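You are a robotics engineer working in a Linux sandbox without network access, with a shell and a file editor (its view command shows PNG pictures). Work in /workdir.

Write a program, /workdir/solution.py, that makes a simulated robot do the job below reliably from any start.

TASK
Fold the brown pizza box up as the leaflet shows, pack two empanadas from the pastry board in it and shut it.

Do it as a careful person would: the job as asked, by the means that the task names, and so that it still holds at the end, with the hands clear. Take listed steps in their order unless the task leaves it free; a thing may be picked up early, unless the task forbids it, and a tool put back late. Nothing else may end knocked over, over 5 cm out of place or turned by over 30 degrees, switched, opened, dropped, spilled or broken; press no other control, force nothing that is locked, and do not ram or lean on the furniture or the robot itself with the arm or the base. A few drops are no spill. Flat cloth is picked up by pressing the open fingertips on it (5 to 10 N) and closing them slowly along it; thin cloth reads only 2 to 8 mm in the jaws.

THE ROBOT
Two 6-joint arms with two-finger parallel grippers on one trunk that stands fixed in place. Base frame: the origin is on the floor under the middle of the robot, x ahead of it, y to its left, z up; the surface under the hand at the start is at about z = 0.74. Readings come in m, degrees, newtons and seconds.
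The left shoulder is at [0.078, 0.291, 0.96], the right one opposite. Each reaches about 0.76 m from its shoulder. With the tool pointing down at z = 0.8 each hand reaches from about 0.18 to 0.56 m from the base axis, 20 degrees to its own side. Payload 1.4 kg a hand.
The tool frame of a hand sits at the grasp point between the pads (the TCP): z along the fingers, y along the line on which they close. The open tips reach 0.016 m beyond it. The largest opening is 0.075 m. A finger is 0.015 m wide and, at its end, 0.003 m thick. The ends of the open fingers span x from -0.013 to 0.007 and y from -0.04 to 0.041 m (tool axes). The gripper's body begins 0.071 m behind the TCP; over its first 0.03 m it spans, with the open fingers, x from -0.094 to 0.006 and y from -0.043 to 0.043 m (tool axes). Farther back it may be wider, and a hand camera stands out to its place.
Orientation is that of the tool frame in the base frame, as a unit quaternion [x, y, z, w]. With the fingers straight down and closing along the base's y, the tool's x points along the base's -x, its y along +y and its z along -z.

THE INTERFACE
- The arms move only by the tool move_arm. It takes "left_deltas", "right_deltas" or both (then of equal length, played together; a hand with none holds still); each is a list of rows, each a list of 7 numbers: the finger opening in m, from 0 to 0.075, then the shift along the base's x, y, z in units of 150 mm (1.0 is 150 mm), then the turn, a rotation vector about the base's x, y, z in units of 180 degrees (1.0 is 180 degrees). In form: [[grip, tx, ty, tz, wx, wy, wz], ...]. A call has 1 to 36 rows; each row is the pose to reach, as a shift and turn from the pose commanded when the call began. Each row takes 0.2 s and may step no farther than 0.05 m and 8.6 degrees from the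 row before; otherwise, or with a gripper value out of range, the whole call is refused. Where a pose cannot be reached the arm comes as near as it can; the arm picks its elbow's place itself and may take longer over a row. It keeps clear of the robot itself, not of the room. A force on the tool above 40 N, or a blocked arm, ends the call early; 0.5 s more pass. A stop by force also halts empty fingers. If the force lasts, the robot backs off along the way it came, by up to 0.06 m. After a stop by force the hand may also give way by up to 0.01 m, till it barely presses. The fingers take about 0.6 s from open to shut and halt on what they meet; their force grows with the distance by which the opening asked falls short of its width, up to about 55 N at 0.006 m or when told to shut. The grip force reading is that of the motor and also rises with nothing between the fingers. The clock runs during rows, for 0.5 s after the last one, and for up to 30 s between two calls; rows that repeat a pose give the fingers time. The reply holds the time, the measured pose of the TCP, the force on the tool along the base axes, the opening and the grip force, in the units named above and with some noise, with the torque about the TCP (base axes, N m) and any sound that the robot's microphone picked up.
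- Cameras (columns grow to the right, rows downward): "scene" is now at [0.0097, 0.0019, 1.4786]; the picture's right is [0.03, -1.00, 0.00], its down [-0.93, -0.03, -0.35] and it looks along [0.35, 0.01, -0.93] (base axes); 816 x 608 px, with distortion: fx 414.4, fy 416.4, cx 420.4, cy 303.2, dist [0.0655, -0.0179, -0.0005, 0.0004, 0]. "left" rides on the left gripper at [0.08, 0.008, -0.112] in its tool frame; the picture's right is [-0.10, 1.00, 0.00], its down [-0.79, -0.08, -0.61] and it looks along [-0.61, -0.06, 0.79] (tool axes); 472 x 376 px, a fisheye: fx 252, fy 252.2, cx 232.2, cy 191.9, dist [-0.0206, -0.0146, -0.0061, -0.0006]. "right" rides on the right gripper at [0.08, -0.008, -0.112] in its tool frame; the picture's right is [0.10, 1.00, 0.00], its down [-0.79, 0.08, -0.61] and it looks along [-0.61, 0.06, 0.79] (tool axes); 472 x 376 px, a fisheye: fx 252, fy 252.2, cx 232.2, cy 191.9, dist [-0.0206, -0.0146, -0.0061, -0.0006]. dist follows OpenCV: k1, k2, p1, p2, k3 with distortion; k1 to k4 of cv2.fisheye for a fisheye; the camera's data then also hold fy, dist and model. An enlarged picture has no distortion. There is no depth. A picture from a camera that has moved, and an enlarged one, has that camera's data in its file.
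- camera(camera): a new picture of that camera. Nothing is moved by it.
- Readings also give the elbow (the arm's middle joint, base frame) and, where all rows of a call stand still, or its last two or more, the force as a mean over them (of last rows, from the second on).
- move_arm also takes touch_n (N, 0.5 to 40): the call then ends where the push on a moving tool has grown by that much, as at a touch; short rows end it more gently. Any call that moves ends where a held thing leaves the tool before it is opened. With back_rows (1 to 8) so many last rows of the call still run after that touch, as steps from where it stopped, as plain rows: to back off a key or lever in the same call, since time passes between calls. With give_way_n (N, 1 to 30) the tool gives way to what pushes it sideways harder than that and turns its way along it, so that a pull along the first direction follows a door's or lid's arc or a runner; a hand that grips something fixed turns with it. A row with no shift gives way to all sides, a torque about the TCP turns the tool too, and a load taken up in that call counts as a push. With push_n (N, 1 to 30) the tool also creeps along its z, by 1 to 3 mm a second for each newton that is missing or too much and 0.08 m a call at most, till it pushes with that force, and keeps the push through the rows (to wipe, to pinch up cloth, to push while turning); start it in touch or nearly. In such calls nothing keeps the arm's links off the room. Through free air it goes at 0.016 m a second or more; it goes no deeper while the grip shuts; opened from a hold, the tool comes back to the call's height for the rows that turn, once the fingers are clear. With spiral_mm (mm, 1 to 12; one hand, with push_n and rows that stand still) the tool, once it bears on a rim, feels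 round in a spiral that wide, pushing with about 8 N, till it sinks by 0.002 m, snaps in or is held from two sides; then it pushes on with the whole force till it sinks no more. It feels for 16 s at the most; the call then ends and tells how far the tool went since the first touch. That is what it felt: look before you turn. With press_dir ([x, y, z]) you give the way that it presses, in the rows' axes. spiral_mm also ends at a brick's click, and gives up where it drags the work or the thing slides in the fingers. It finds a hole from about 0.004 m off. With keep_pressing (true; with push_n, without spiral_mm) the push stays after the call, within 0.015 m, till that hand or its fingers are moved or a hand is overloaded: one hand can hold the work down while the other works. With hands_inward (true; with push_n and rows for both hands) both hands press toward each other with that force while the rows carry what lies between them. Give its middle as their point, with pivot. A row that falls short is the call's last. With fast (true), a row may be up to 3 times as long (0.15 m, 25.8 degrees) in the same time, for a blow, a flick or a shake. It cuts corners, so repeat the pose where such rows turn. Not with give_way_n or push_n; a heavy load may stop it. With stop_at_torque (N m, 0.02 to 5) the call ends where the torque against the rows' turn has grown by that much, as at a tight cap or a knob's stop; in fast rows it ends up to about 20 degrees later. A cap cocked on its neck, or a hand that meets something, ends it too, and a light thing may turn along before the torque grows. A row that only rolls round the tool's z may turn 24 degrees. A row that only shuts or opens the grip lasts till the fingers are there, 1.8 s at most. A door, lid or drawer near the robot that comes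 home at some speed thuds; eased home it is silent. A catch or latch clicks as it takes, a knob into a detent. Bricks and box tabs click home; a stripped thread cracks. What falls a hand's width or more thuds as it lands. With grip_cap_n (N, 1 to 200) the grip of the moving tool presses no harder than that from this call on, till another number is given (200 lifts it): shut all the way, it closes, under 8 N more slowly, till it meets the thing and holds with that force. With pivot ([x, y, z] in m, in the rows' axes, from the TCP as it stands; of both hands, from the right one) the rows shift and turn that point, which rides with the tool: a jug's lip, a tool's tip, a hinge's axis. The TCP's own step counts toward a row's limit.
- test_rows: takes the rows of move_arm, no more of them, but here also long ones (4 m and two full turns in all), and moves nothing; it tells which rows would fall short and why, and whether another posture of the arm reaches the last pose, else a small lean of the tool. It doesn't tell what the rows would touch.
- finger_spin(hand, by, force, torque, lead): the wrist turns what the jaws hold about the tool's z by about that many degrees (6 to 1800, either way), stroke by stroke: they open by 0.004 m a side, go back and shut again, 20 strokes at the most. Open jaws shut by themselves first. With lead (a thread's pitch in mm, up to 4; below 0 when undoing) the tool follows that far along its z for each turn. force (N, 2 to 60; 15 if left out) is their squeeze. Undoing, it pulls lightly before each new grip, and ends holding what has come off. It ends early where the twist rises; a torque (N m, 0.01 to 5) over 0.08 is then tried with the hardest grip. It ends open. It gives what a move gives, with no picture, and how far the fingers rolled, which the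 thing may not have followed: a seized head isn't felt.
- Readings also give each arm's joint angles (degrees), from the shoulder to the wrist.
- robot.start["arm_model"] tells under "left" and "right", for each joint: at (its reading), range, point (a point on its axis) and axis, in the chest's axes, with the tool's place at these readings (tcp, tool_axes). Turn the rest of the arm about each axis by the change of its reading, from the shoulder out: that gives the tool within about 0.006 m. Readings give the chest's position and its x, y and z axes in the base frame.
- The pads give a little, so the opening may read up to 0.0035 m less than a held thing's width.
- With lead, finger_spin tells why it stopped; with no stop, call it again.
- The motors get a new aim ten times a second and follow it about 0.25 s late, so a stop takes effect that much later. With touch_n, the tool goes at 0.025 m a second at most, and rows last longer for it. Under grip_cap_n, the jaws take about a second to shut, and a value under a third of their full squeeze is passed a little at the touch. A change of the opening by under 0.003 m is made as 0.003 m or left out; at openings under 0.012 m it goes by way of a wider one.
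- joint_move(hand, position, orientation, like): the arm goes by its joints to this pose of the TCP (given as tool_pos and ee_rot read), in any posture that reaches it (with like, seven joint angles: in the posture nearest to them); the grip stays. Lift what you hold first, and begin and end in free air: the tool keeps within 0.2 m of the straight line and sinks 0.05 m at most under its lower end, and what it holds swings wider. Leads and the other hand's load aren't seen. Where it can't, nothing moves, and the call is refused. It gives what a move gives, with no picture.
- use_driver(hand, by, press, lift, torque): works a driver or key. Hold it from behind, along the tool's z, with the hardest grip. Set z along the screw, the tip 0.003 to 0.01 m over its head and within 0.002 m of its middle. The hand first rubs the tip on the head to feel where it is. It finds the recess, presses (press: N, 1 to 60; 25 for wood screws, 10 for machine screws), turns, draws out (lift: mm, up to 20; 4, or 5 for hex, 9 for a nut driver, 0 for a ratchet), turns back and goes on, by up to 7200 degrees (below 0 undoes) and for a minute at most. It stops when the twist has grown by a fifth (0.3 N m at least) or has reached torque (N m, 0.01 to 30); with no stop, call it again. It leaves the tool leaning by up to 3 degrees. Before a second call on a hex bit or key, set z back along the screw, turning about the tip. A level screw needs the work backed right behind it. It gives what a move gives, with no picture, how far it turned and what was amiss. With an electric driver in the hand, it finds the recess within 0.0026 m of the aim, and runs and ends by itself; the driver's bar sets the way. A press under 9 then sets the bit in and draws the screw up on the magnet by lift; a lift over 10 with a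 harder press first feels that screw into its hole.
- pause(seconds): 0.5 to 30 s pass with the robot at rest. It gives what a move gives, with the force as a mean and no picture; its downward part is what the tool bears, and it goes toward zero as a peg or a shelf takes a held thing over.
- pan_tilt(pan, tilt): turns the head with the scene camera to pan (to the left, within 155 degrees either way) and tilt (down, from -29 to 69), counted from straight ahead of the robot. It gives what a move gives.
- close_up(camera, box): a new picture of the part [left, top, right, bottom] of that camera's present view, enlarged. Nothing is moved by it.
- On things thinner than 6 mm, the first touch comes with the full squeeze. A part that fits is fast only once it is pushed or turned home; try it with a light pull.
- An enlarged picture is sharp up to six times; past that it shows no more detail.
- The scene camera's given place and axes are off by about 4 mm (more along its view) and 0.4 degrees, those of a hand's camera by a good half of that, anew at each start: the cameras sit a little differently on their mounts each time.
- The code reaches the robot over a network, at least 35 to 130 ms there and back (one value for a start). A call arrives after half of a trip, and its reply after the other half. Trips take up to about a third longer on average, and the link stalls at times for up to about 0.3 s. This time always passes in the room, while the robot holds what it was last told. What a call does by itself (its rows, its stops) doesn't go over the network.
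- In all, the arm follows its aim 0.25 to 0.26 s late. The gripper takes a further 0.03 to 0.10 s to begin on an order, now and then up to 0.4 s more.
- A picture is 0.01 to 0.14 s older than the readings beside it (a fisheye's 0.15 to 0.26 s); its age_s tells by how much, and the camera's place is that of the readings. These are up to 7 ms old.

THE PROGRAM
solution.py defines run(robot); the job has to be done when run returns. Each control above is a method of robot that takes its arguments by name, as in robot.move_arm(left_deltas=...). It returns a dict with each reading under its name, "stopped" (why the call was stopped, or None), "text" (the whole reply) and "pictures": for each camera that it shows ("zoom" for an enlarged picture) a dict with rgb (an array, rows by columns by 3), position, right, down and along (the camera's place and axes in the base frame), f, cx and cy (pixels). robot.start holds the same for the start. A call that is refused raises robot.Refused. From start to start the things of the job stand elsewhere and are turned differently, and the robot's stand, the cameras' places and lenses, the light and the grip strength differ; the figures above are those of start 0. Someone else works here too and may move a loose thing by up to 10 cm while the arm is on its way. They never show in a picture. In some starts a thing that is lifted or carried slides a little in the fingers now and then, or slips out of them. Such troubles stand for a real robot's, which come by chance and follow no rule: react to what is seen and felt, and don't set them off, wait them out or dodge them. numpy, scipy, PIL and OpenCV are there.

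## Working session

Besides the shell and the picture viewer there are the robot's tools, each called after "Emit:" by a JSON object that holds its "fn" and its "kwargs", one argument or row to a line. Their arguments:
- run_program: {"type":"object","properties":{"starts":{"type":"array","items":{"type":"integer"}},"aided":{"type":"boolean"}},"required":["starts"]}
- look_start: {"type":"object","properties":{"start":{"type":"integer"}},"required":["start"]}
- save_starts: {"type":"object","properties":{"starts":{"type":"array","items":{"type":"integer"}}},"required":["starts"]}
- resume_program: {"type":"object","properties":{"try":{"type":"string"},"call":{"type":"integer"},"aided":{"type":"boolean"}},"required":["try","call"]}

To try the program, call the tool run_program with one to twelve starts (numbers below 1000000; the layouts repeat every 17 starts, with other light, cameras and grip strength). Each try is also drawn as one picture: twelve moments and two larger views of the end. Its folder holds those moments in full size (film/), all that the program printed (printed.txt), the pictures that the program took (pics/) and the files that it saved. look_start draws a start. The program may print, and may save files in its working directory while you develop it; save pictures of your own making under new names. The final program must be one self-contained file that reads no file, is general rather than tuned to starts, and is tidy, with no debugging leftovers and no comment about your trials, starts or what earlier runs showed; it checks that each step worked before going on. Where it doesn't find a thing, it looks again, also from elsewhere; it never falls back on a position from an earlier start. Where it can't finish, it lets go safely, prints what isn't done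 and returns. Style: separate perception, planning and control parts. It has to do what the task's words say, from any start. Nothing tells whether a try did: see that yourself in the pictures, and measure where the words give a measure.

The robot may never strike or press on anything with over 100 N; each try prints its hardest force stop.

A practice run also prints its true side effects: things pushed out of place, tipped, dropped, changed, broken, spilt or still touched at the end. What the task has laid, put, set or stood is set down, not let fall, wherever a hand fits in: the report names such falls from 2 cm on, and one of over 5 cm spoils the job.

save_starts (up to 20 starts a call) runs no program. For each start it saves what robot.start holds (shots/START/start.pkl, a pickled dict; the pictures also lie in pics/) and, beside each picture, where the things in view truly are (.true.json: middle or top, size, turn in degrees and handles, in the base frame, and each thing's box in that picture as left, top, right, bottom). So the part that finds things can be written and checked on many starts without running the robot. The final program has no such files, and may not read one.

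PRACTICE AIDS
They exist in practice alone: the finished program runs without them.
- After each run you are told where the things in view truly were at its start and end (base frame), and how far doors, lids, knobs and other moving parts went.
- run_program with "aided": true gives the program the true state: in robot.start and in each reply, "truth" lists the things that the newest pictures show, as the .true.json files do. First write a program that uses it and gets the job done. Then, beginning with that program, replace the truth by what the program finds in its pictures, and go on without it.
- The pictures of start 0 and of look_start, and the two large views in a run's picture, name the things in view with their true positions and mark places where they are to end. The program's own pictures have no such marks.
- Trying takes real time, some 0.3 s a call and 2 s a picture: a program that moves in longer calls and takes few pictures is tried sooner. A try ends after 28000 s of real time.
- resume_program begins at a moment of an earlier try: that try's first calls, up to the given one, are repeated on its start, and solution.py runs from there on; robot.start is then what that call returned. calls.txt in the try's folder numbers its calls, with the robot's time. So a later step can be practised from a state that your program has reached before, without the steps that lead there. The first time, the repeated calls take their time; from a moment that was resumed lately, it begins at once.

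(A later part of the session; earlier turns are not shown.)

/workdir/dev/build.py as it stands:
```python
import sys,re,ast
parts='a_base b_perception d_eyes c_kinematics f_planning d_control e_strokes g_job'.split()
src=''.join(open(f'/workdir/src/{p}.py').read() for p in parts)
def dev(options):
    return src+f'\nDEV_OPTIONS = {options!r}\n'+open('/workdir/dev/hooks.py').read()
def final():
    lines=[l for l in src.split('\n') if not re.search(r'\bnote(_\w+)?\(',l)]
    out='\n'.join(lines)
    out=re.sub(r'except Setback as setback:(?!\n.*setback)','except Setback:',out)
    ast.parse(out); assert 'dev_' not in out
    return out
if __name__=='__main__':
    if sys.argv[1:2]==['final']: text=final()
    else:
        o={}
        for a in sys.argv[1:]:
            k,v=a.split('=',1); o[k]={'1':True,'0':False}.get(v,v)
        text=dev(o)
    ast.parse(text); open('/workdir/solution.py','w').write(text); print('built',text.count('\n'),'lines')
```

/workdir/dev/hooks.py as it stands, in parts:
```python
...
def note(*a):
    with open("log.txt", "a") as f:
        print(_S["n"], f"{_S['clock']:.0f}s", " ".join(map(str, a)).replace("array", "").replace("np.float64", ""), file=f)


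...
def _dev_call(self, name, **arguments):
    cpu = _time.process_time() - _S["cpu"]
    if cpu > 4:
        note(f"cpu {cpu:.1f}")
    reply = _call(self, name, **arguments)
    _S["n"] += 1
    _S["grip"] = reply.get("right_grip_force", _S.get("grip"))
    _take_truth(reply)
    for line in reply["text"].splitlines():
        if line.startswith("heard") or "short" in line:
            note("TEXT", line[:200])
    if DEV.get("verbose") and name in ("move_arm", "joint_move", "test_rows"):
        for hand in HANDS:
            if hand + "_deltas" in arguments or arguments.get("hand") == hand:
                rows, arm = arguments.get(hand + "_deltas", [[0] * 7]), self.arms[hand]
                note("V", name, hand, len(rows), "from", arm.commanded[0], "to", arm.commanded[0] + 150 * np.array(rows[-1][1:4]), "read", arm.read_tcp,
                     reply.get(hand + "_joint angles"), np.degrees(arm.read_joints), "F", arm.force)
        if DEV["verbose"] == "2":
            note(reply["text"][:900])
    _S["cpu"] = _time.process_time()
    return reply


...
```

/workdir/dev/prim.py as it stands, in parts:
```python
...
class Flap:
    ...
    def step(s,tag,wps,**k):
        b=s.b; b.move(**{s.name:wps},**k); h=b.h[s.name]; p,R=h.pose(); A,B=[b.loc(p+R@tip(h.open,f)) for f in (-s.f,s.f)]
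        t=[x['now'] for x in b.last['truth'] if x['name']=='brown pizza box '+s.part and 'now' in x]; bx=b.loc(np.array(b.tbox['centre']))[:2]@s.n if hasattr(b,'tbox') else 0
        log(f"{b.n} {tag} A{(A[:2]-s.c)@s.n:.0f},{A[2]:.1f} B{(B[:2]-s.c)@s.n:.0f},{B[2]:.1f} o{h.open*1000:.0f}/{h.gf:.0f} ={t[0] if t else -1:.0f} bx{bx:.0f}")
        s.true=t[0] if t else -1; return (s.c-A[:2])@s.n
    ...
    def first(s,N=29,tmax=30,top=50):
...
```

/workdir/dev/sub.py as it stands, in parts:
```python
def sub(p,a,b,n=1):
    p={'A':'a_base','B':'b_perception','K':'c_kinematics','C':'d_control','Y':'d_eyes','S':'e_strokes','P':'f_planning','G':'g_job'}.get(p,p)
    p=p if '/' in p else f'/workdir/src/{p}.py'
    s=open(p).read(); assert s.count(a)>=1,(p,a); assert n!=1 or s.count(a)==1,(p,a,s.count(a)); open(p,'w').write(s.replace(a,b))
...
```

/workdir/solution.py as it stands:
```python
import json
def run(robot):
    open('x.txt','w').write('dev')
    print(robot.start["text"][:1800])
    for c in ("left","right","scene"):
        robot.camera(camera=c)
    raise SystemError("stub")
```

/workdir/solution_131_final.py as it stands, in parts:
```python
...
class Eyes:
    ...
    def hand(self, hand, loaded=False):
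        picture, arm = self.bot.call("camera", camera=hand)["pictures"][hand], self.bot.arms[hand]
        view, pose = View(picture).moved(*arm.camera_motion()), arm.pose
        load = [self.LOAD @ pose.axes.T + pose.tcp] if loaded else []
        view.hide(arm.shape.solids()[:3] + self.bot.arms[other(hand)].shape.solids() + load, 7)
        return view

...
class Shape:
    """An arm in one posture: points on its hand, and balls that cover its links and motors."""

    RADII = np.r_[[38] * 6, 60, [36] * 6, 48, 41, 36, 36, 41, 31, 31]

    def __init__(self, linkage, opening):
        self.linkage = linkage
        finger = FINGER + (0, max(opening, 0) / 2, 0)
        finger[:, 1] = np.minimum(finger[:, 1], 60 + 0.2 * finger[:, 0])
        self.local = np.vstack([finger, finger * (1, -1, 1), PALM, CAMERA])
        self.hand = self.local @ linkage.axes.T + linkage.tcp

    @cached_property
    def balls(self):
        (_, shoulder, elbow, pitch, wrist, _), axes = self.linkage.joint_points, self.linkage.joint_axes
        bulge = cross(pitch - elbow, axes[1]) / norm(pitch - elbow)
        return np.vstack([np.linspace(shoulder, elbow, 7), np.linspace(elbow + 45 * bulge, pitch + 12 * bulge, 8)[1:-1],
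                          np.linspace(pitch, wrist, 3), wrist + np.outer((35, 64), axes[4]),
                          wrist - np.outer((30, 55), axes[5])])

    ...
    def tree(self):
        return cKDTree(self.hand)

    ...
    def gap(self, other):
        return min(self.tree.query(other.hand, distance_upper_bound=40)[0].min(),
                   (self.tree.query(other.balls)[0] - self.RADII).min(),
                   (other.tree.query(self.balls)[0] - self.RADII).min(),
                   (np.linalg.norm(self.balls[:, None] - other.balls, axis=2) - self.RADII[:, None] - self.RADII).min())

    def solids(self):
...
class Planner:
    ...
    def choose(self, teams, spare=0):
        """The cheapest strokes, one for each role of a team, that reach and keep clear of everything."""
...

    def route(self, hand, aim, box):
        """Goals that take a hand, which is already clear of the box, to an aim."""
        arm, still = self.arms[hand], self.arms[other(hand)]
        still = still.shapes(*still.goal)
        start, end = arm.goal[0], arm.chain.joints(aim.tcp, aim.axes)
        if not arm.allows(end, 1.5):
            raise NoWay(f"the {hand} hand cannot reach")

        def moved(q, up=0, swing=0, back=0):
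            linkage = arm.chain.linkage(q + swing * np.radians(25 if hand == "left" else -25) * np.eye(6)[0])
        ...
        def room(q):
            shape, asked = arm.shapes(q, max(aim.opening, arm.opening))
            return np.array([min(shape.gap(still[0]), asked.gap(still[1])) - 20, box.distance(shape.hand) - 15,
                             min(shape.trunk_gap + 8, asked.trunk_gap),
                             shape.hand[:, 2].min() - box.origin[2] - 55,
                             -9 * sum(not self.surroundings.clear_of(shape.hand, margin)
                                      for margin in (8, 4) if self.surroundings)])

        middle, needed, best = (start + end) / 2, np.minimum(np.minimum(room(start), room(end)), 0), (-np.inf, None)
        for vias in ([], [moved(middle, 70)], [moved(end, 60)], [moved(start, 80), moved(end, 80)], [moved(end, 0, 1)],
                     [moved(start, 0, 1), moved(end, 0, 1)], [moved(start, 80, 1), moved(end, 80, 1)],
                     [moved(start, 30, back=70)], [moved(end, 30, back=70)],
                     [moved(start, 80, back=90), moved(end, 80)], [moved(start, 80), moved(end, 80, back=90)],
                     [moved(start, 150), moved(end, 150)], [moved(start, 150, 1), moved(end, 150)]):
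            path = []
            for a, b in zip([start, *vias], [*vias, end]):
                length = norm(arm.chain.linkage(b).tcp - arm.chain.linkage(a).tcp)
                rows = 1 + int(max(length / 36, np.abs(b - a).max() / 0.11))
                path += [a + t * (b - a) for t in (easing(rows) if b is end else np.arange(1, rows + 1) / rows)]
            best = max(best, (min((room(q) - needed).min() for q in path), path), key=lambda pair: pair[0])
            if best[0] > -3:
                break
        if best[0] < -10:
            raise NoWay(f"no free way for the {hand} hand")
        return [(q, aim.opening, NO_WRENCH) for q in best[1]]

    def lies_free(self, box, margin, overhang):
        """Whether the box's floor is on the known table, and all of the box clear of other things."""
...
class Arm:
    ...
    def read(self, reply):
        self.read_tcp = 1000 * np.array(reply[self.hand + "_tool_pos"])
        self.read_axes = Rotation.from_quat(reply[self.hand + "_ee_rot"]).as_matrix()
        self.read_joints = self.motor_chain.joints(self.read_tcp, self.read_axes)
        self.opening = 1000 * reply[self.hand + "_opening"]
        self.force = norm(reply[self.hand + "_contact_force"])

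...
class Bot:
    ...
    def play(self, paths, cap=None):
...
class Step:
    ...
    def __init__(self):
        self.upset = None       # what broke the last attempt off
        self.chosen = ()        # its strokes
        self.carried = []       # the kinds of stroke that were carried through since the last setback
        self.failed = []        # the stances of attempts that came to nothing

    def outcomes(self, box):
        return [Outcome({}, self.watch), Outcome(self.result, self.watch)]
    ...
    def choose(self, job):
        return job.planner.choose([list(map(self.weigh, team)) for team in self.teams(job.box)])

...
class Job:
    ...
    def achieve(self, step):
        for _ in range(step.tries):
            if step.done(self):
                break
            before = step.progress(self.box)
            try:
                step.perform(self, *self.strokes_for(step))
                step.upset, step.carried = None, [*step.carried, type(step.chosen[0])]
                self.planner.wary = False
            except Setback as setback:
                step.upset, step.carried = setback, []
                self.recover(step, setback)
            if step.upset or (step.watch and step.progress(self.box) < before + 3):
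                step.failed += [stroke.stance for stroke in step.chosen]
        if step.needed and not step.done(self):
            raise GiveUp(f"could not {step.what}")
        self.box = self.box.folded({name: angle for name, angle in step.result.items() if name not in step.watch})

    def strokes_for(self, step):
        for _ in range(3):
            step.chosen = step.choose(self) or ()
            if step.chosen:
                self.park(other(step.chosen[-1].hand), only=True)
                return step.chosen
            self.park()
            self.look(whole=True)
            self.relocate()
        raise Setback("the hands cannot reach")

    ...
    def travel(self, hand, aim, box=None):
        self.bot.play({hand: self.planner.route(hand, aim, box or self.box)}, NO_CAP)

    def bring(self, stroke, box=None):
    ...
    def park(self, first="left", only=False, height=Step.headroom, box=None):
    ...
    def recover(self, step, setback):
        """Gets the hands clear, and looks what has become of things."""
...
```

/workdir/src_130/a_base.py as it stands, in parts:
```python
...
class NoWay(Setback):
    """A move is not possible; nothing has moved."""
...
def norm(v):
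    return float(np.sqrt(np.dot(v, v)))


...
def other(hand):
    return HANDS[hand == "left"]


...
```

```bash
cd /workdir && cp -r src src_131 && cat dev/sub.py && cat > /tmp/e.py <<'E'
exec(open('/workdir/dev/sub.py').read())
sub('K','''    RADII = np.r_[[38] * 6, 60, [36] * 6, 48, 41, 36, 36, 41, 31, 31]
''','''    RADII = np.r_[[38] * 6, 60, [36] * 6, 48, 41, 36, 36, 41, 31, 31]
    # The other arm keeps farther off the elbow: it is angular, and a stretched arm's elbow moves more than its hand.
    BERTHS = RADII + np.r_[5, 10, 15, 20, 28, 38, 25, 20, 8, [0] * 11]
''')
sub('K','''        return min(self.tree.query(other.hand, distance_upper_bound=40)[0].min(),
                   (self.tree.query(other.balls)[0] - self.RADII).min(),
                   (other.tree.query(self.balls)[0] - self.RADII).min(),
                   (np.linalg.norm(self.balls[:, None] - other.balls, axis=2) - self.RADII[:, None] - self.RADII).min())
''','''        apart = np.linalg.norm(self.balls[:, None] - other.balls, axis=2)
        return min(self.tree.query(other.hand, distance_upper_bound=40)[0].min(),
                   (self.tree.query(other.balls)[0] - self.BERTHS).min(),
                   (other.tree.query(self.balls)[0] - self.BERTHS).min(),
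                   (apart - self.BERTHS[:, None] - self.BERTHS).min())
''')
sub('P','''    def route(self, hand, aim, box):
        """Goals that take a hand, which is already clear of the box, to an aim."""''','''    def routes(self, hand, aim, box):
        """Paths of goals that take a hand, which is already clear of the box, to an aim; the best one first."""''')
sub('P','''        middle, needed, best = (start + end) / 2, np.minimum(np.minimum(room(start), room(end)), 0), (-np.inf, None)
''','''        middle, needed, tight = (start + end) / 2, np.minimum(np.minimum(room(start), room(end)), 0), []
''')
sub('P','''            best = max(best, (min((room(q) - needed).min() for q in path), path), key=lambda pair: pair[0])
            if best[0] > -3:
                break
        note("route", hand, round(best[0]), len(best[1])) if best[0] <= -3 else None
        if best[0] < -10:
            raise NoWay(f"no free way for the {hand} hand")
        return [(q, aim.opening, NO_WRENCH) for q in best[1]]
''','''            lack, goals = max((needed - room(q)).max() for q in path), [(q, aim.opening, NO_WRENCH) for q in path]
            if lack < 3:
                yield goals
            elif lack <= 10:
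                tight.append((lack, goals))
        note("route", hand, [round(lack) for lack, _ in tight])
        yield from (goals for _, goals in sorted(tight, key=lambda pair: pair[0]))
''')
sub('G','''        self.bot.play({hand: self.planner.route(hand, aim, box or self.box)}, NO_CAP)
''','''        """Takes the first route that the robot, too, finds free."""
        arm = self.bot.arms[hand]
        start = arm.goal
        for path in self.planner.routes(hand, aim, box or self.box):
            with suppress(NoWay):
                self.bot.play({hand: path}, NO_CAP)
                return
            if arm.goal is not start:
                break
        raise NoWay(f"no free way for the {hand} hand")
''')
sub('G','''        self.failed = []        # the stances of attempts that came to nothing
''','''        self.failed = []        # the stances of attempts that came to nothing
        self.cramped = 0        # how many attempts in a row have lacked room where the box now lies
''')
sub('G','''                step.upset, step.carried = None, [*step.carried, type(step.chosen[0])]
                self.planner.wary = False
            except Setback as setback:
                note("SETBACK", step.what, setback)
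                step.upset, step.carried = setback, []
                self.recover(step, setback)
''','''                step.upset, step.carried = None, [*step.carried, type(step.chosen[0])]
                self.planner.wary = False
            except Setback as setback:
                note("SETBACK", step.what, setback)
                step.upset, step.carried = setback, []
                self.recover(step, setback)
            step.cramped = step.cramped + 1 if isinstance(step.upset, NoWay) else 0
''')
sub('G','''            step.chosen = step.choose(self) or ()
''','''            step.chosen = (step.cramped < 2 and step.choose(self)) or ()
''')
sub('G','''                return step.chosen
            self.park()
''','''                return step.chosen
            step.cramped = 0
            self.park()
''')
E
python3 /tmp/e.py; grep -n "\.route(" src/*.py dev/dry2.py; grep -n "class NoWay" -B6 -A12 src/a_base.py; cat dev/dry2.py | head -70; grep -n "STEP\|SETBACK\|strokes" runs/126_start220/log.txt | sed -n 1,24p | cut -c1-150
```

```text
def sub(p,a,b,n=1):
    p={'A':'a_base','B':'b_perception','K':'c_kinematics','C':'d_control','Y':'d_eyes','S':'e_strokes','P':'f_planning','G':'g_job'}.get(p,p)
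    p=p if '/' in p else f'/workdir/src/{p}.py'
    s=open(p).read(); assert s.count(a)>=1,(p,a); assert n!=1 or s.count(a)==1,(p,a,s.count(a)); open(p,'w').write(s.replace(a,b))
def between(p,a,b,new):
    p={'A':'a_base','B':'b_perception','K':'c_kinematics','C':'d_control','Y':'d_eyes','S':'e_strokes','P':'f_planning','G':'g_job'}.get(p,p)
    p=p if '/' in p else f'/workdir/src/{p}.py'
    s=open(p).read(); assert s.count(a)==1,(a,s.count(a)); i=s.index(a); j=s.index(b,i+1) if b else len(s); open(p,'w').write(s[:i]+new+s[j:])
27-
28-
29-class Setback(Exception):
30-    """An attempt has to be broken off; the step can be tried again after a look."""
31-
32-
33:class NoWay(Setback):
34-    """A move is not possible; nothing has moved."""
35-
36-
37-class WingCaught(Setback):
38-    """The lid does not go down."""
39-
40-
41-class GiveUp(Exception):
42-    """The job cannot be finished."""
43-
44-
45-def cos_sin(degrees):
"""dry run: python3 dev/dry2.py START... ; perfect arms, predicted box"""
import re,sys,os,pickle,json,time,numpy as np
sys.path.insert(0,'/workdir/dev'); import build
def one(st,seed):
    rng=np.random.default_rng(1000*seed+st); k=float(seed>0)
    os.makedirs(f'/tmp/dry/{st}_{seed}',exist_ok=True); os.chdir(f'/tmp/dry/{st}_{seed}'); open('log.txt','w')
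    G={'__name__':'__main__'}; exec(compile(build.dev(dict(views=False)),'solution.py','exec'),G); g=type('g',(),G)
    start=pickle.load(open(f'/workdir/shots/{st}/start.pkl','rb')); T=json.load(open(f'/workdir/shots/{st}/pics/000_scene.true.json'))['things']
    tb=[t for t in T if t['name']=='brown pizza box'][0]
    W=dict(box=g.Box((1000*tb['centre'][0],1000*tb['centre'][1],740),tb['yaw']),stroke=None,t=0,pics=0,gap=(99,0))
    W['emp']=[g.Empanada(1000*np.array(t['centre'][:2]),t['yaw']%180,754) for t in T if t['name']=='empanada']
    class Refused(Exception): pass
    class Fake:
        def __init__(s): s.start=start; s.Refused=Refused
        def __getattr__(s,name):
            def f(**k):
                bot=sys._getframe(1).f_locals['self']; r=dict(text='',stopped=None)
                if name=='move_arm': W['t']+=0.6+0.2*len(k.get('left_deltas') or k['right_deltas'])
                r['clock']=W['t']
                for n,a in bot.arms.items():
                    l=a.motor_chain.linkage(a.goal[0]-a.offsets-a.give(a.goal[0],a.goal[2])); r[n+'_contact_force']=a.goal[2][:3]; r[n+'_tool_pos']=l.tcp/1000; r[n+'_ee_rot']=g.Rotation.from_matrix(l.axes).as_quat()
                    kind=type(W['stroke']).__name__
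                    r[n+'_opening']=(a.goal[1] if a.goal[1]>=0 else {'FirstLift':63,'Fetch':44,'Place':44}.get(kind,9))/1000
                    if kind=='Curl' and a.goal[1]==50: r[n+'_opening']=(W['stroke'].inset+W['stroke'].underside(0,W['stroke'].angle+6,W['stroke'].length)[0])/1000
                if type(W['stroke']).__name__=='FrontWall' and bot.arms['right'].goal[1]<0 and bot.arms['right'].goal[2][2]<-15: r['text']='heard: click, click'
                return r
            return f
    play=g.Bot.play
    def play2(self,paths,cap=None):
        N=max(map(len,paths.values()))
        for i in range(0,N,2):
            sh=[a.shapes(*x)[1] for n,a in self.arms.items() for x in [paths[n][min(i,len(paths[n])-1)] if n in paths else a.goal]]
            gap=sh[0].gap(sh[1]); sg=min(s.trunk_gap for s in sh)
            if gap<8 or sg<-5: G['note']('CLOSE',round(gap),round(min(sg,99)),W['stroke']); break
        return play(self,paths,cap)
    g.Bot.play=play2
    E=g.Eyes
    import glob,cv2
    whole=None
    for p in sorted(glob.glob('/workdir/runs/07[1-9]*/views/00*.pkl')+glob.glob('/workdir/runs/08[14]*/views/00*.pkl'),reverse=seed%2==1):
        if int(p.split('/')[3].split('start')[1])%17==st:
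            d=G['_load'](p)
            if d['tag']=='whole':
                whole=d['view']; whole.rgb=cv2.imdecode(whole.rgb,1); bits,shape=whole.hidden; whole.hidden=np.unpackbits(bits)[:shape[0]*shape[1]].reshape(shape); W['box']=d['box']; break
    def scene(self,*a):
        if whole: return whole
        v=g.View(start['pictures']['scene']); arms=[g.Arm(h,start) for h in g.HANDS]
        v.hide([E.SHELF]+[s for a in arms for s in a.shape.solids()],3); return v
    def cp(b): return g.Box(b.origin,b.yaw,b.angles)
    def pic(x): W['pics']+=1; return x
    def fb(self,table): self.table_edges=g.find_table_edges(scene(self),W['box']); return pic(cp(W['box']))
    E.find_blank=fb
    E.box_from_above=lambda self,*a,**k: pic(cp(W['box']))
    E.box_from_hand=lambda self,*a,**k: pic(cp(W['box']))
    E.sight_hand=lambda self,h,box: pic([(self.bot.arms[h].joints-self.bot.arms[h].offsets,self.bot.arms[h].pose.tcp+0.01,self.bot.arms[h].pose.axes)])
    def calibrate(self,*a):
        if seed and not self.offsets.any():
            x=np.radians(rng.normal((0,-1.1,0.2,0.3,-0.5,0.8),(0.4,0.6,0.7,1.3,1.3,2.3)))
            self.goal=(self.goal[0]+x,*self.goal[1:]); self.offsets=x; self.chain.base=self.motor_chain.base+rng.normal((5,3,-1.5),(7,5,2))
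        return True
    g.Arm.calibrate=calibrate
    box0=W['box']; emp0=list(W['emp'])
    def table(self,box,*a):
        if 'sur' not in W: _v=scene(self); _v.card_tan=_v.card_tan or 0.25; W['sur']=g.Surroundings(_v,box0,emp0,*self.table_edges)
        return pic((list(W['emp']),W['sur']))
    E.table=table; E.empanada_under=lambda self,h,e,*a: pic(e)
    def after(cls,fn):
        run=cls.run
        def r(self,bot,*a): W['stroke']=self; out=run(self,bot,*a); fn(self); return out
        cls.run=r
41:130 172s STEP raise the far side box [375.8 149.7   9.9]  TRUE  |374,153,10
42:130 172s strokes (FirstLift(left, 90, [0. 0.]),)
51:152 199s STEP raise the far side box [377.5 151.5  10.3] FBE=-0 FS=8 TRUE FS=10 |374,152,10
52:152 199s strokes (Sweep(left, 90, [ 0. 15.]), Hold(right, 320, [-20. -25.]))
72:201 256s STEP raise the near side box [380.  154.2  10.7] FBE=-32 FFE=-32 FS=90 TRUE FBE=-33 FFE=-33 FS=89 |376,155,11
73:201 256s strokes (FirstLift(left, 90, [0. 0.]),)
82:223 285s STEP raise the near side box [377.2 152.2  10.3] FBE=-32 FFE=-32 FS=90 NBE=-1 NS=14 TRUE FBE=-33 FFE=-33 FS=88 NS=14 |373,153,10
83:223 285s strokes (Sweep(right, 270, [ -6. -15.]), Hold(left, 135, [15. 25.]))
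88:232 298s SETBACK raise the near side right hand would fall short: row 3, 4, 5 (row 3: the arm would meet the robot's body; short by 0.007 m and 0.0
91:240 308s STEP raise the near side box [377.2 151.7  10.5] FBE=-32 FFE=-32 FS=90 NFE=-0 NS=14 TRUE FBE=-33 FFE=-33 FS=88 NS=14 |373,153,10
92:240 308s strokes (FirstLift(left, 90, [0. 0.]),)
101:258 334s STEP raise the near side box [378.2 152.   10.4] FBE=-32 FFE=-32 FS=90 NS=24 TRUE FBE=-33 FFE=-33 FS=88 NS=24 |374,153,11
102:258 334s strokes (Sweep(right, 270, [ -6. -30.]), Hold(left, 135, [ 0. 10.]))
116:287 360s SETBACK raise the near side right hand would fall short: row 3, 4, 5, 6 (row 3: the arm would meet the other arm; short by 0.003 m and 0.
120:298 374s STEP raise the near side box [378.5 152.2  10.4] FBE=-32 FFE=-32 FS=90 NBE=-1 NFE=-0 NS=69 TRUE FBE=-33 FFE=-33 FS=88 NS=70 |375,153,10
121:298 374s strokes (Sweep(right, 270, [  0. -30.]), Hold(left, 135, [ 0. 25.]))
137:339 418s STEP fold the near back ear in box [378.7 151.5  10.4] FBE=-32 FFE=-32 FS=90 NBE=-36 NFE=-37 NS=89 TRUE FBE=-33 FFE=-33 FS=88 NBE=-36 NFE
138:339 418s strokes (EarFold(left, 250, [0. 0.]), Hold(right, 230, [  0. -10.]))
```

```bash
cd /workdir && sed -i 's/step.cramped < 2 and/step.cramped < 3 and/' src/g_job.py && sed -i 's/if line.startswith("heard") or "short" in line:/if line.startswith("heard") or "short" in line or "leant" in line or ("hardest press" in line and _S.get("hp") != line and not _S.update(hp=line)):/' dev/hooks.py && grep -n "STEP" runs/130_start208/log.txt | sed -n 4,6p | cut -c1-140 && python3 dev/build.py truth=0 resume=/workdir/runs/130_start208/ck_265.pkl "do=
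for a in job.bot.arms.values():
    a.offsets=np.zeros(6); a.mount=np.zeros(6); a.chain=copy.copy(a.motor_chain); a.accept_pose(min(a.opening,75))
job.bot.astray.update(HANDS); job.park()
job.box=job.box.placed(352,80,3).folded({'near side':20})
job.sightings={h:([],[]) for h in HANDS}
job.look(job.steps[0].outcomes(job.box), whole=True)
for h in HANDS: job.calibrate(h)
" "stop=fold the near back"; tail -12 dev/dry2.py | cut -c1-260; (timeout 900 python3 dev/dry2.py 6:1 5:1 8:1 14:1 6:2 4:1 0:1 10:1 > /tmp/dry.out 2>&1 &)
```

```text
82:227 265s STEP raise the near side box [336.2  82.5   1.2] FBE=-19 FFE=-20 FS=88 TRUE FBE=-20 FFE=-20 FS=86 |337,72,1
104:265 324s STEP raise the near side box [350.   92.2   5.3] FBE=-19 FFE=-20 FS=88 NBE=-0 NS=13 TRUE FBE=-20 FFE=-20 FS=86 NS=13 |351,82,5
115:287 350s STEP raise the near side box [349.8  92.2   5.3] FBE=-19 FFE=-20 FS=88 NFE=-0 NS=14 TRUE FBE=-20 FFE=-20 FS=86 NS=13 |351,82,5
built 3143 lines
    def moved(s): W['box']=W['box'].placed(*s.way[-1].place+k*rng.normal(0,(4,4,1.5)))
    after(g.Drag,moved); after(g.Tow,moved)
    after(g.Fetch,lambda s: W.update(emp=[e for e in W['emp'] if e is not s.empanada]))
    def raked(s): s.empanada.middle=s.empanada.middle+s.way*np.array(g.cos_sin(s.camera))
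    after(g.Rake,raked)
    after(g.Place,lambda s: W['emp'].append(g.Empanada(s.box.point((*s.spot,0))[:2],s.box.yaw+90,743)))
    after(g.LidPush,lambda s: fold(g.ShutLid.result))
    t0=time.time(); G['run'](Fake()); log=open('log.txt').read().split('\n')
    print('start',st,seed,f"moves {sum('relocation' in l for l in log)}",'whole' if whole else 'startpic',f"calls {G['_S']['n']} pics {W['pics']} robot {W['t']:.0f}s cpu {time.time()-t0:.0f}s")
    for l in log:
        if any(k in l for k in ('SETBACK','CLOSE','route','Error','GAVE')+(('relocation','cpu') if os.environ.get('V') else ())): print('   ',re.sub(r'\((Drag|Tow).*\) \[',r'\1 [',l)[:130])
for st in sys.argv[1:]: one(int(st.split(':')[0]),int((st+':0').split(':')[1]))
```

Emit:
{"fn": "resume_program", "kwargs": {
  "try": "131_start225",
  "call": 267,
  "aided": true
}}

```text
start 225: the program ran to its end; ended at 350 s after 40 calls; force stops 2, the hardest at 40 N; side effects: none; picture: runs/133_start225/film.png
truly, at the start (base frame, m): brown pizza box middle [0.274, 0.017, 0.741], turned -13.0 degrees; empanada middle [0.252, -0.275, 0.769], turned -106.0 degrees; brown pizza box inside top [0.274, 0.019, 0.743], turned -13.0 degrees; empanada middle [0.339, -0.309, 0.769], turned -118.0 degrees; brown pizza box lid flap middle [0.335, 0.29, 0.741], turned to 0.0 degrees (shut 90.0, open 0.0); pastry board middle [0.295, -0.292, 0.747], turned -111.0 degrees; brown pizza box left lid wing middle [0.226, 0.227, 0.741], turned to 0.0 degrees (shut 90.0, open 0.0); brown pizza box lid middle [0.316, 0.204, 0.741], turned to 0.0 degrees (shut 90.0, open 0.0); brown pizza box inner wall middle [0.241, -0.127, 0.741], turned to 0.0 degrees (shut 90.0, open 0.0); brown pizza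 box wall top middle [0.247, -0.103, 0.741], turned to -0.0 degrees (shut 90.0, open 0.0); brown pizza box right front ear middle [0.352, -0.103, 0.741], turned to -0.0 degrees (shut 90.0, open 0.0); brown pizza box right lid wing middle [0.408, 0.186, 0.741], turned to 0.0 degrees (shut 90.0, open 0.0); brown pizza box front wall middle [0.252, -0.079, 0.741], turned to -0.0 degrees (shut 90.0, open 0.0); rusty sieve middle [0.42, -0.48, 0.786], turned -90.0 degrees; brown pizza box back wall middle [0.296, 0.113, 0.741], turned to -0.0 degrees (shut 90.0, open 0.0); brown pizza box left back ear middle [0.195, 0.135, 0.741], turned to 0.0 degrees (shut 90.0, open 0.0)
truly, at the end (base frame, m): brown pizza box middle [0.352, 0.08, 0.742], turned 3.0 degrees; empanada middle [0.252, -0.275, 0.769], turned -106.0 degrees; brown pizza box inside top [0.352, 0.082, 0.743], turned 3.0 degrees; empanada middle [0.339, -0.309, 0.769], turned -118.0 degrees; new sieve middle [0.31, -0.56, 0.786], turned -90.0 degrees; rusty sieve middle [0.42, -0.48, 0.786], turned -90.0 degrees; brown pizza box lid flap middle [0.336, 0.36, 0.742], turned to 0.0 degrees (shut 90.0, open 0.0); ring nut middle [0.21, -0.59, 0.75], turned -180.0 degrees; pastry board middle [0.295, -0.292, 0.747], turned -111.0 degrees; brown pizza box left lid wing middle [0.248, 0.269, 0.742], turned to 0.1 degrees (shut 90.0, open 0.0); brown pizza box lid middle [0.341, 0.271, 0.742], turned to -0.0 degrees (shut 90.0, open 0.0); brown pizza box right lid wing middle [0.434, 0.279, 0.742], turned to 0.0 degrees (shut 90.0, open 0.0); brown pizza box left back ear middle [0.245, 0.172, 0.75], turned to 0.0 degrees (shut 90.0, open 0.0); brown pizza box back wall middle [0.346, 0.178, 0.742], turned to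 0.0 degrees (shut 90.0, open 0.0); brown pizza box right back ear middle [0.443, 0.178, 0.763], turned to -36.0 degrees (shut 90.0, open 0.0); leaflet middle [0.659, -0.548, 0.873], turned -84.0 degrees
truly, parts that move: brown pizza box lid flap turns from 90 (shut) to 0 (open) degrees: 0 at the start, 0 to 0 on the way, 0 at the end; brown pizza box left lid wing turns from 90 (shut) to 0 (open) degrees: 0 at the start, 0 to 0.1 on the way, 0.1 at the end; brown pizza box lid turns from 90 (shut) to 0 (open) degrees: 0 at the start, -0.1 to 0 on the way, -0 at the end; brown pizza box inner wall turns from 90 (shut) to 0 (open) degrees: 0 at the start, 0 to 0.1 on the way, 0.1 at the end; brown pizza box wall top turns from 90 (shut) to 0 (open) degrees: -0 at the start, -0 to 0.1 on the way, 0.1 at the end; brown pizza box right front ear turns from 90 (shut) to 0 (open) degrees: -0 at the start, -75 to -0 on the way, -35.6 at the end; brown pizza box right lid wing turns from 90 (shut) to 0 (open) degrees: 0 at the start, 0 to 0 on the way, 0 at the end; brown pizza box front wall turns from 90 (shut) to 0 (open) degrees: -0 at the start, -0 to 0.1 on the way, 0.1 at the end
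CRASH e 3117, in run
    exec(DEV.get("do", ""), globals(), dict(job=job))
    ~~~~^^^^^^^^^^^^^^^^^^^^^^^^^^^^^^^^^^^^^^^^^^^^^
  File "<string>", line 8, in <module>
  File "solution.py", line 3140, in _dev_calibrate
    return _calibrate(self, hand)
  File "solution.py", line 2834, in calibrate
    raise Setback("too few views of the blank agree")
<run_path>.Setback: too few views of the blank agree
```

```bash
cd /workdir; cut -c1-190 runs/133_start225/log.txt | grep -v "   Sweep\|   Hold\|GLANCE"; cat /tmp/dry.out
```

```text
265 324s PIN left [0. 0. 0.]
266 316s PIN right [-0.5 -0.2 -0.3]
268 317s LOOK [354.2  77.8   2.8] NS:21/? NFE:0/? NBE:0/0 err[ 2.2 -2.2 -0.2]
269 317s empanadas [(([ 252.5, -277.5]), (754.0), 256), (([ 337., -320.]), (754.0), 232)] TRUE [(([ 252., -275.,  769.]), 74), (([ 339., -309.,  769.]), 62)]
274 322s sighting left 70 [ 0.8 -8.4  1.4] [-15.2  -0.1  -0.5]
279 326s sighting left 65 [1.  0.2 2.5] [  9.2  11.2 -11.7]
284 330s sighting left 65 [ 3.7 -8.6  1.8] [-18.1 -15.8  -0.9]
289 335s sighting left 84 [ 2.  -2.   0.7] [ 6.5 -1.4  2.2]
292 337s sighting left 60 [ 5.3 -2.8  0.9] [ -8.9 -28.5  -3.5]
297 340s sighting left 192 [ 3.1 -0.6 -0.2] [ 4.1 -5.1  2.3]
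302 345s sighting left 58 [1.7 4.7 6.9] [47.7  5.9 -4.9]
305 350s LOOK [354.2  77.5   2.8]  err[ 2.2 -2.5 -0.2]
305 350s left offsets [ 0.3  0.2 -3.   1.8  1.8  0.5] mount [ 0.6 -4.9 13.8] foot [-4.5  4.6  3.2] misfits [14.7 22.6 20.9  8.   2.8] []
305 350s left offsets [-1.4 -2.3 -0.7  1.1  2.3  1.8] mount [-4.1 -2.2 16.8] foot [0.2 9.5 2. ] misfits [ 9.1 17.3  3.2  6. ] []
305 350s CRASH Traceback (most recent call last):
  File "solution.py", line 3117, in run
    exec(DEV.get("do", ""), globals(), dict(job=job))
    ~~~~^^^^^^^^^^^^^^^^^^^^^^^^^^^^^^^^^^^^^^^^^^^^^
  File "<string>", line 8, in <module>
  File "solution.py", line 3140, in _dev_calibrate
    return _calibrate(self, hand)
  File "solution.py", line 2834, in calibrate
    raise Setback("too few views of the blank agree")
<run_path>.Setback: too few views of the blank agree
```

```bash
cd /workdir && python3 dev/build.py truth=0 resume=/workdir/runs/130_start208/ck_265.pkl "do=
for a in job.bot.arms.values():
    a.accept_pose(min(a.opening,75))
job.bot.astray.update(HANDS); job.park()
job.box=job.box.placed(352,80,3).folded({'near side':21,'far back ear':-36,'far front ear':-36})
job.look(job.steps[0].outcomes(job.box), whole=True)
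def fake(s,bot):
    note('ARRIVED',s)
    raise NoWay('test')
Sweep.run=fake
RaiseSide.tries=5
RaiseSide.lies_too_flat=lambda *a: False
" "stop=fold the near back"; cat /tmp/dry.out
```

```text
built 3143 lines
```

Emit:
{"fn": "resume_program", "kwargs": {
  "try": "131_start225",
  "call": 267,
  "aided": true
}}

```text
start 225: the program ran to its end; ended at 450 s after 120 calls; force stops 0; side effects: none; picture: runs/134_start225/film.png
truly, at the start (base frame, m): brown pizza box middle [0.274, 0.017, 0.741], turned -13.0 degrees; empanada middle [0.252, -0.275, 0.769], turned -106.0 degrees; brown pizza box inside top [0.274, 0.019, 0.743], turned -13.0 degrees; empanada middle [0.339, -0.309, 0.769], turned -118.0 degrees; brown pizza box lid flap middle [0.335, 0.29, 0.741], turned to 0.0 degrees (shut 90.0, open 0.0); pastry board middle [0.295, -0.292, 0.747], turned -111.0 degrees; brown pizza box left lid wing middle [0.226, 0.227, 0.741], turned to 0.0 degrees (shut 90.0, open 0.0); brown pizza box lid middle [0.316, 0.204, 0.741], turned to 0.0 degrees (shut 90.0, open 0.0); brown pizza box inner wall middle [0.241, -0.127, 0.741], turned to 0.0 degrees (shut 90.0, open 0.0); brown pizza box wall top middle [0.247, -0.103, 0.741], turned to -0.0 degrees (shut 90.0, open 0.0); brown pizza box right front ear middle [0.352, -0.103, 0.741], turned to -0.0 degrees (shut 90.0, open 0.0); brown pizza box right lid wing middle [0.408, 0.186, 0.741], turned to 0.0 degrees (shut 90.0, open 0.0); brown pizza box front wall middle [0.252, -0.079, 0.741], turned to -0.0 degrees (shut 90.0, open 0.0); rusty sieve middle [0.42, -0.48, 0.786], turned -90.0 degrees; brown pizza box back wall middle [0.296, 0.113, 0.741], turned to -0.0 degrees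 (shut 90.0, open 0.0); brown pizza box left back ear middle [0.195, 0.135, 0.741], turned to 0.0 degrees (shut 90.0, open 0.0)
truly, at the end (base frame, m): brown pizza box middle [0.352, 0.083, 0.742], turned 5.0 degrees; empanada middle [0.252, -0.275, 0.769], turned -106.0 degrees; brown pizza box inside top [0.352, 0.084, 0.743], turned 5.0 degrees; empanada middle [0.339, -0.309, 0.769], turned -118.0 degrees; new sieve middle [0.31, -0.56, 0.786], turned -90.0 degrees; rusty sieve middle [0.42, -0.48, 0.786], turned -90.0 degrees; brown pizza box lid flap middle [0.325, 0.361, 0.742], turned to 0.0 degrees (shut 90.0, open 0.0); ring nut middle [0.21, -0.59, 0.75], turned -180.0 degrees; pastry board middle [0.295, -0.292, 0.747], turned -111.0 degrees; brown pizza box left lid wing middle [0.24, 0.267, 0.742], turned to 0.1 degrees (shut 90.0, open 0.0); brown pizza box lid middle [0.334, 0.273, 0.741], turned to -0.0 degrees (shut 90.0, open 0.0); brown pizza box right lid wing middle [0.426, 0.285, 0.742], turned to 0.0 degrees (shut 90.0, open 0.0); brown pizza box left back ear middle [0.242, 0.17, 0.75], turned to 0.0 degrees (shut 90.0, open 0.0); brown pizza box back wall middle [0.343, 0.18, 0.742], turned to -0.0 degrees (shut 90.0, open 0.0); brown pizza box right back ear middle [0.44, 0.184, 0.762], turned to -36.0 degrees (shut 90.0, open 0.0); leaflet middle [0.659, -0.548, 0.873], turned -84.0 degrees
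truly, parts that move: brown pizza box lid flap turns from 90 (shut) to 0 (open) degrees: 0 at the start, 0 to 0 on the way, 0 at the end; brown pizza box left lid wing turns from 90 (shut) to 0 (open) degrees: 0 at the start, 0 to 0.1 on the way, 0.1 at the end; brown pizza box lid turns from 90 (shut) to 0 (open) degrees: 0 at the start, 0 to 0.1 on the way, -0 at the end; brown pizza box inner wall turns from 90 (shut) to 0 (open) degrees: 0 at the start, 0 to 0.1 on the way, 0.1 at the end; brown pizza box wall top turns from 90 (shut) to 0 (open) degrees: -0 at the start, -0 to 0.1 on the way, 0.1 at the end; brown pizza box right front ear turns from 90 (shut) to 0 (open) degrees: -0 at the start, -35.6 to -0 on the way, -35.6 at the end; brown pizza box right lid wing turns from 90 (shut) to 0 (open) degrees: 0 at the start, 0 to 0 on the way, 0 at the end; brown pizza box front wall turns from 90 (shut) to 0 (open) degrees: -0 at the start, -0 to 0.1 on the way, 0.1 at the end
gave up could not raise the near side
```

```bash
cd /workdir; cut -c1-190 runs/134_start225/log.txt | grep -v "   Sweep\|   Hold\|GLANCE\|empanadas"; cat /tmp/dry.out
```

```text
265 324s PIN left [0. 0. 0.]
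266 316s PIN right [-0.5 -0.2 -0.3]
268 317s LOOK [354.   77.8   2.8] NS:22/? NFE:0/? NBE:0/0 err[ 2.  -2.2 -0.2]
269 317s STEP raise the near side box [354.   77.8   2.8] FBE=-36 FFE=-36 FS=88 NS=22 TRUE FBE=-36 FFE=-20 FS=86 NS=13 |352,80,3
269 317s strokes (Sweep(right, 270, [ -6. -15.]), Hold(left, 135, [15. 25.]))
275 324s TEXT right hand would fall short: row 17, 18 (row 17: the arm would meet the robot's body; short by 0.013 m and 2.0 degrees; no clear posture reaches the last pose from here)
276 324s TEXT right hand would fall short: row 19, 20 (row 19: the arm would meet the robot's body; short by 0.012 m and 2.0 degrees; no clear posture reaches the last pose from here)
277 324s TEXT right hand would fall short: row 18, 19, 20 (row 18: the arm would meet the robot's body; short by 0.004 m and 1.0 degrees; no clear posture reaches the last pose from here)
278 324s TEXT right hand would fall short: row 26, 27 (row 26: the arm would meet the robot's body; short by 0.013 m and 2.0 degrees; no clear posture reaches the last pose from here)
279 324s TEXT right hand would fall short: row 28, 29 (row 28: the arm would meet the robot's body; short by 0.011 m and 2.0 degrees; no clear posture reaches the last pose from here)
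280 324s TEXT right hand would fall short: row 21, 22 (row 21: the arm would meet the robot's body; short by 0.012 m and 2.0 degrees; no clear posture reaches the last pose from here)
280 324s route right []
280 324s SETBACK raise the near side no free way for the right hand
285 332s LOOK [354.   77.8   2.8] NS:22/? NFE:0/? NBE:0/0 err[ 2.  -2.2 -0.2]
286 332s STEP raise the near side box [354.   77.8   2.8] FBE=-36 FFE=-36 FS=88 NS=22 TRUE FBE=-36 FFE=-36 FS=89 NS=22 |352,80,3
286 332s strokes (Sweep(right, 270, [  0. -30.]), Hold(left, 135, [ 0. 25.]))
292 340s TEXT right hand would fall short: row 16, 17 (row 16: the arm would meet the robot's body; short by 0.005 m and 1.0 degrees; no clear posture reaches the last pose from here; it doe
293 340s TEXT right hand would fall short: row 19, 20 (row 19: the arm would meet the robot's body; short by 0.005 m and 1.0 degrees; no clear posture reaches the last pose from here; it doe
294 340s TEXT right hand would fall short: row 17, 18, 19, 20 (row 17: the arm would meet the robot's body; short by 0.008 m and 0.0 degrees; no clear posture reaches the last pose from here
295 340s TEXT right hand would fall short: row 23, 24, 25 (row 23: the arm would meet the robot's body; short by 0.008 m and 0.0 degrees; no clear posture reaches the last pose from here; it
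296 340s TEXT right hand would fall short: row 18, 19 (row 18: the arm would meet the robot's body; short by 0.006 m and 1.0 degrees; no clear posture reaches the last pose from here; it doe
297 340s TEXT right hand would fall short: row 25, 26 (row 25: the arm would meet the robot's body; short by 0.006 m and 1.0 degrees; no clear posture reaches the last pose from here; it doe
298 340s TEXT right hand would fall short: row 28, 29 (row 28: the arm would meet the robot's body; short by 0.005 m and 1.0 degrees; no clear posture reaches the last pose from here; it doe
299 340s TEXT right hand would fall short: row 20, 21 (row 20: the arm would meet the robot's body; short by 0.005 m and 1.0 degrees; no clear posture reaches the last pose from here; it doe
300 340s TEXT right hand would fall short: row 23, 24, 25 (row 23: the arm would meet the robot's body; short by 0.008 m and 0.0 degrees; no clear posture reaches the last pose from here; it
301 340s TEXT right hand would fall short: row 34, 35, 36 (row 34: the arm would meet the robot's body; short by 0.006 m and 0.0 degrees; no clear posture reaches the last pose from here; it
302 340s TEXT right hand would fall short: row 36 (row 36: the arm would meet the robot's body; short by 0.005 m and 0.0 degrees; no clear posture reaches the last pose from here; it does wi
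302 340s route right []
302 340s SETBACK raise the near side no free way for the right hand
307 347s LOOK [354.   77.8   2.8] NS:22/? NFE:0/? NBE:0/0 err[ 2.  -2.2 -0.2]
308 347s STEP raise the near side box [354.   77.8   2.8] FBE=-36 FFE=-36 FS=88 NS=22 TRUE FBE=-36 FFE=-36 FS=89 NS=22 |352,80,3
308 347s strokes (Sweep(right, 270, [  0. -15.]), Hold(left, 180, [ 0. 25.]))
314 355s TEXT right hand would fall short: row 17 (row 17: the arm would meet the robot's body; short by 0.007 m and 1.0 degrees; no clear posture reaches the last pose from here; it does wi
315 355s TEXT right hand would fall short: row 19 (row 19: the arm would meet the robot's body; short by 0.006 m and 1.0 degrees; no clear posture reaches the last pose from here; it does wi
316 355s TEXT right hand would fall short: row 18, 19, 20 (row 18: the arm would meet the robot's body; short by 0.011 m and 0.0 degrees; no clear posture reaches the last pose from here; it
317 355s TEXT right hand would fall short: row 23, 24, 25 (row 23: the arm would meet the robot's body; short by 0.004 m and 0.0 degrees; no clear posture reaches the last pose from here; it
318 355s TEXT right hand would fall short: row 18, 19 (row 18: the arm would meet the robot's body; short by 0.004 m and 1.0 degrees; no clear posture reaches the last pose from here; it doe
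319 355s TEXT right hand would fall short: row 26 (row 26: the arm would meet the robot's body; short by 0.006 m and 1.0 degrees; no clear posture reaches the last pose from here; it does wi
320 355s TEXT right hand would fall short: row 28 (row 28: the arm would meet the robot's body; short by 0.006 m and 1.0 degrees; no clear posture reaches the last pose from here; it does wi
321 355s TEXT right hand would fall short: row 21 (row 21: the arm would meet the robot's body; short by 0.007 m and 1.0 degrees; no clear posture reaches the last pose from here; it does wi
322 355s TEXT right hand would fall short: row 23, 24, 25 (row 23: the arm would meet the robot's body; short by 0.004 m and 0.0 degrees; no clear posture reaches the last pose from here; it
323 355s TEXT right hand would fall short: row 34, 35 (row 34: the arm would meet the robot's body; short by 0.009 m and 0.0 degrees; no clear posture reaches the last pose from here; it doe
328 365s ARRIVED Sweep(right, 270, [  0. -15.])
328 365s SETBACK raise the near side test
335 375s LOOK [354.   77.5   2.8] NS:22/? NFE:0/? NBE:0/0 err[ 2.  -2.5 -0.2]
336 375s STEP raise the near side box [354.   77.5   2.8] FBE=-36 FFE=-36 FS=88 NS=22 TRUE FBE=-36 FFE=-36 FS=89 NS=22 |352,80,3
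337 375s LOOK [354.   77.5   2.8]  err[ 2.  -2.5 -0.2]
338 375s relocation (Tow(left, 90, [2.5 0. ]),) [355.  90.   5.] spare 1 serves 12 of 19
338 375s cpu 11.3
343 394s    Tow l tip [81.6 -0.7 23.1] goal [83  0 24] F [0 0 0] R3 o30  |352,80,3
345 397s    Tow l tip [81.4 -0.1 20.8] goal [83  0 24] F [0 0 0] R3 o3 FS=88 |347,80,2
347 398s    Tow l tip [88.5  5.7 20.9] goal [92  5 24] F [0 0 0] R11 o3 FS=87 |352,83,5
349 401s    Tow l tip [90.7  4.9 85.4] goal [92  5 85] F [0 0 0] R4 o30  |352,83,5
352 405s LOOK [354.3  80.    5.1]  err[ 2.3 -3.   0.1]
353 405s strokes (Sweep(right, 270, [ -6. -30.]), Hold(left, 135, [15. 10.]))
361 417s ARRIVED Sweep(right, 270, [ -6. -30.])
361 417s SETBACK raise the near side test
368 428s LOOK [354.3  80.    5.1] NS:20/? NFE:-0/? NBE:0/0 err[ 2.3 -3.   0.1]
369 428s STEP raise the near side box [354.3  80.    5.1] FBE=-36 FFE=-36 FS=88 NFE=-0 NS=20 TRUE FBE=-36 FFE=-36 FS=87 NS=22 |352,83,5
369 428s strokes (Sweep(right, 270, [  0. -30.]), Hold(left, 135, [ 0. 10.]))
377 440s ARRIVED Sweep(right, 270, [  0. -30.])
377 440s SETBACK raise the near side test
384 450s LOOK [354.3  80.    5.1] NS:20/? NFE:-0/? NBE:0/0 err[ 2.3 -3.   0.1]
385 450s GAVE UP could not raise the near side
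385 450s END TRUE FBE=-36 FFE=-36 FS=87 NS=22 |352,83,5
```

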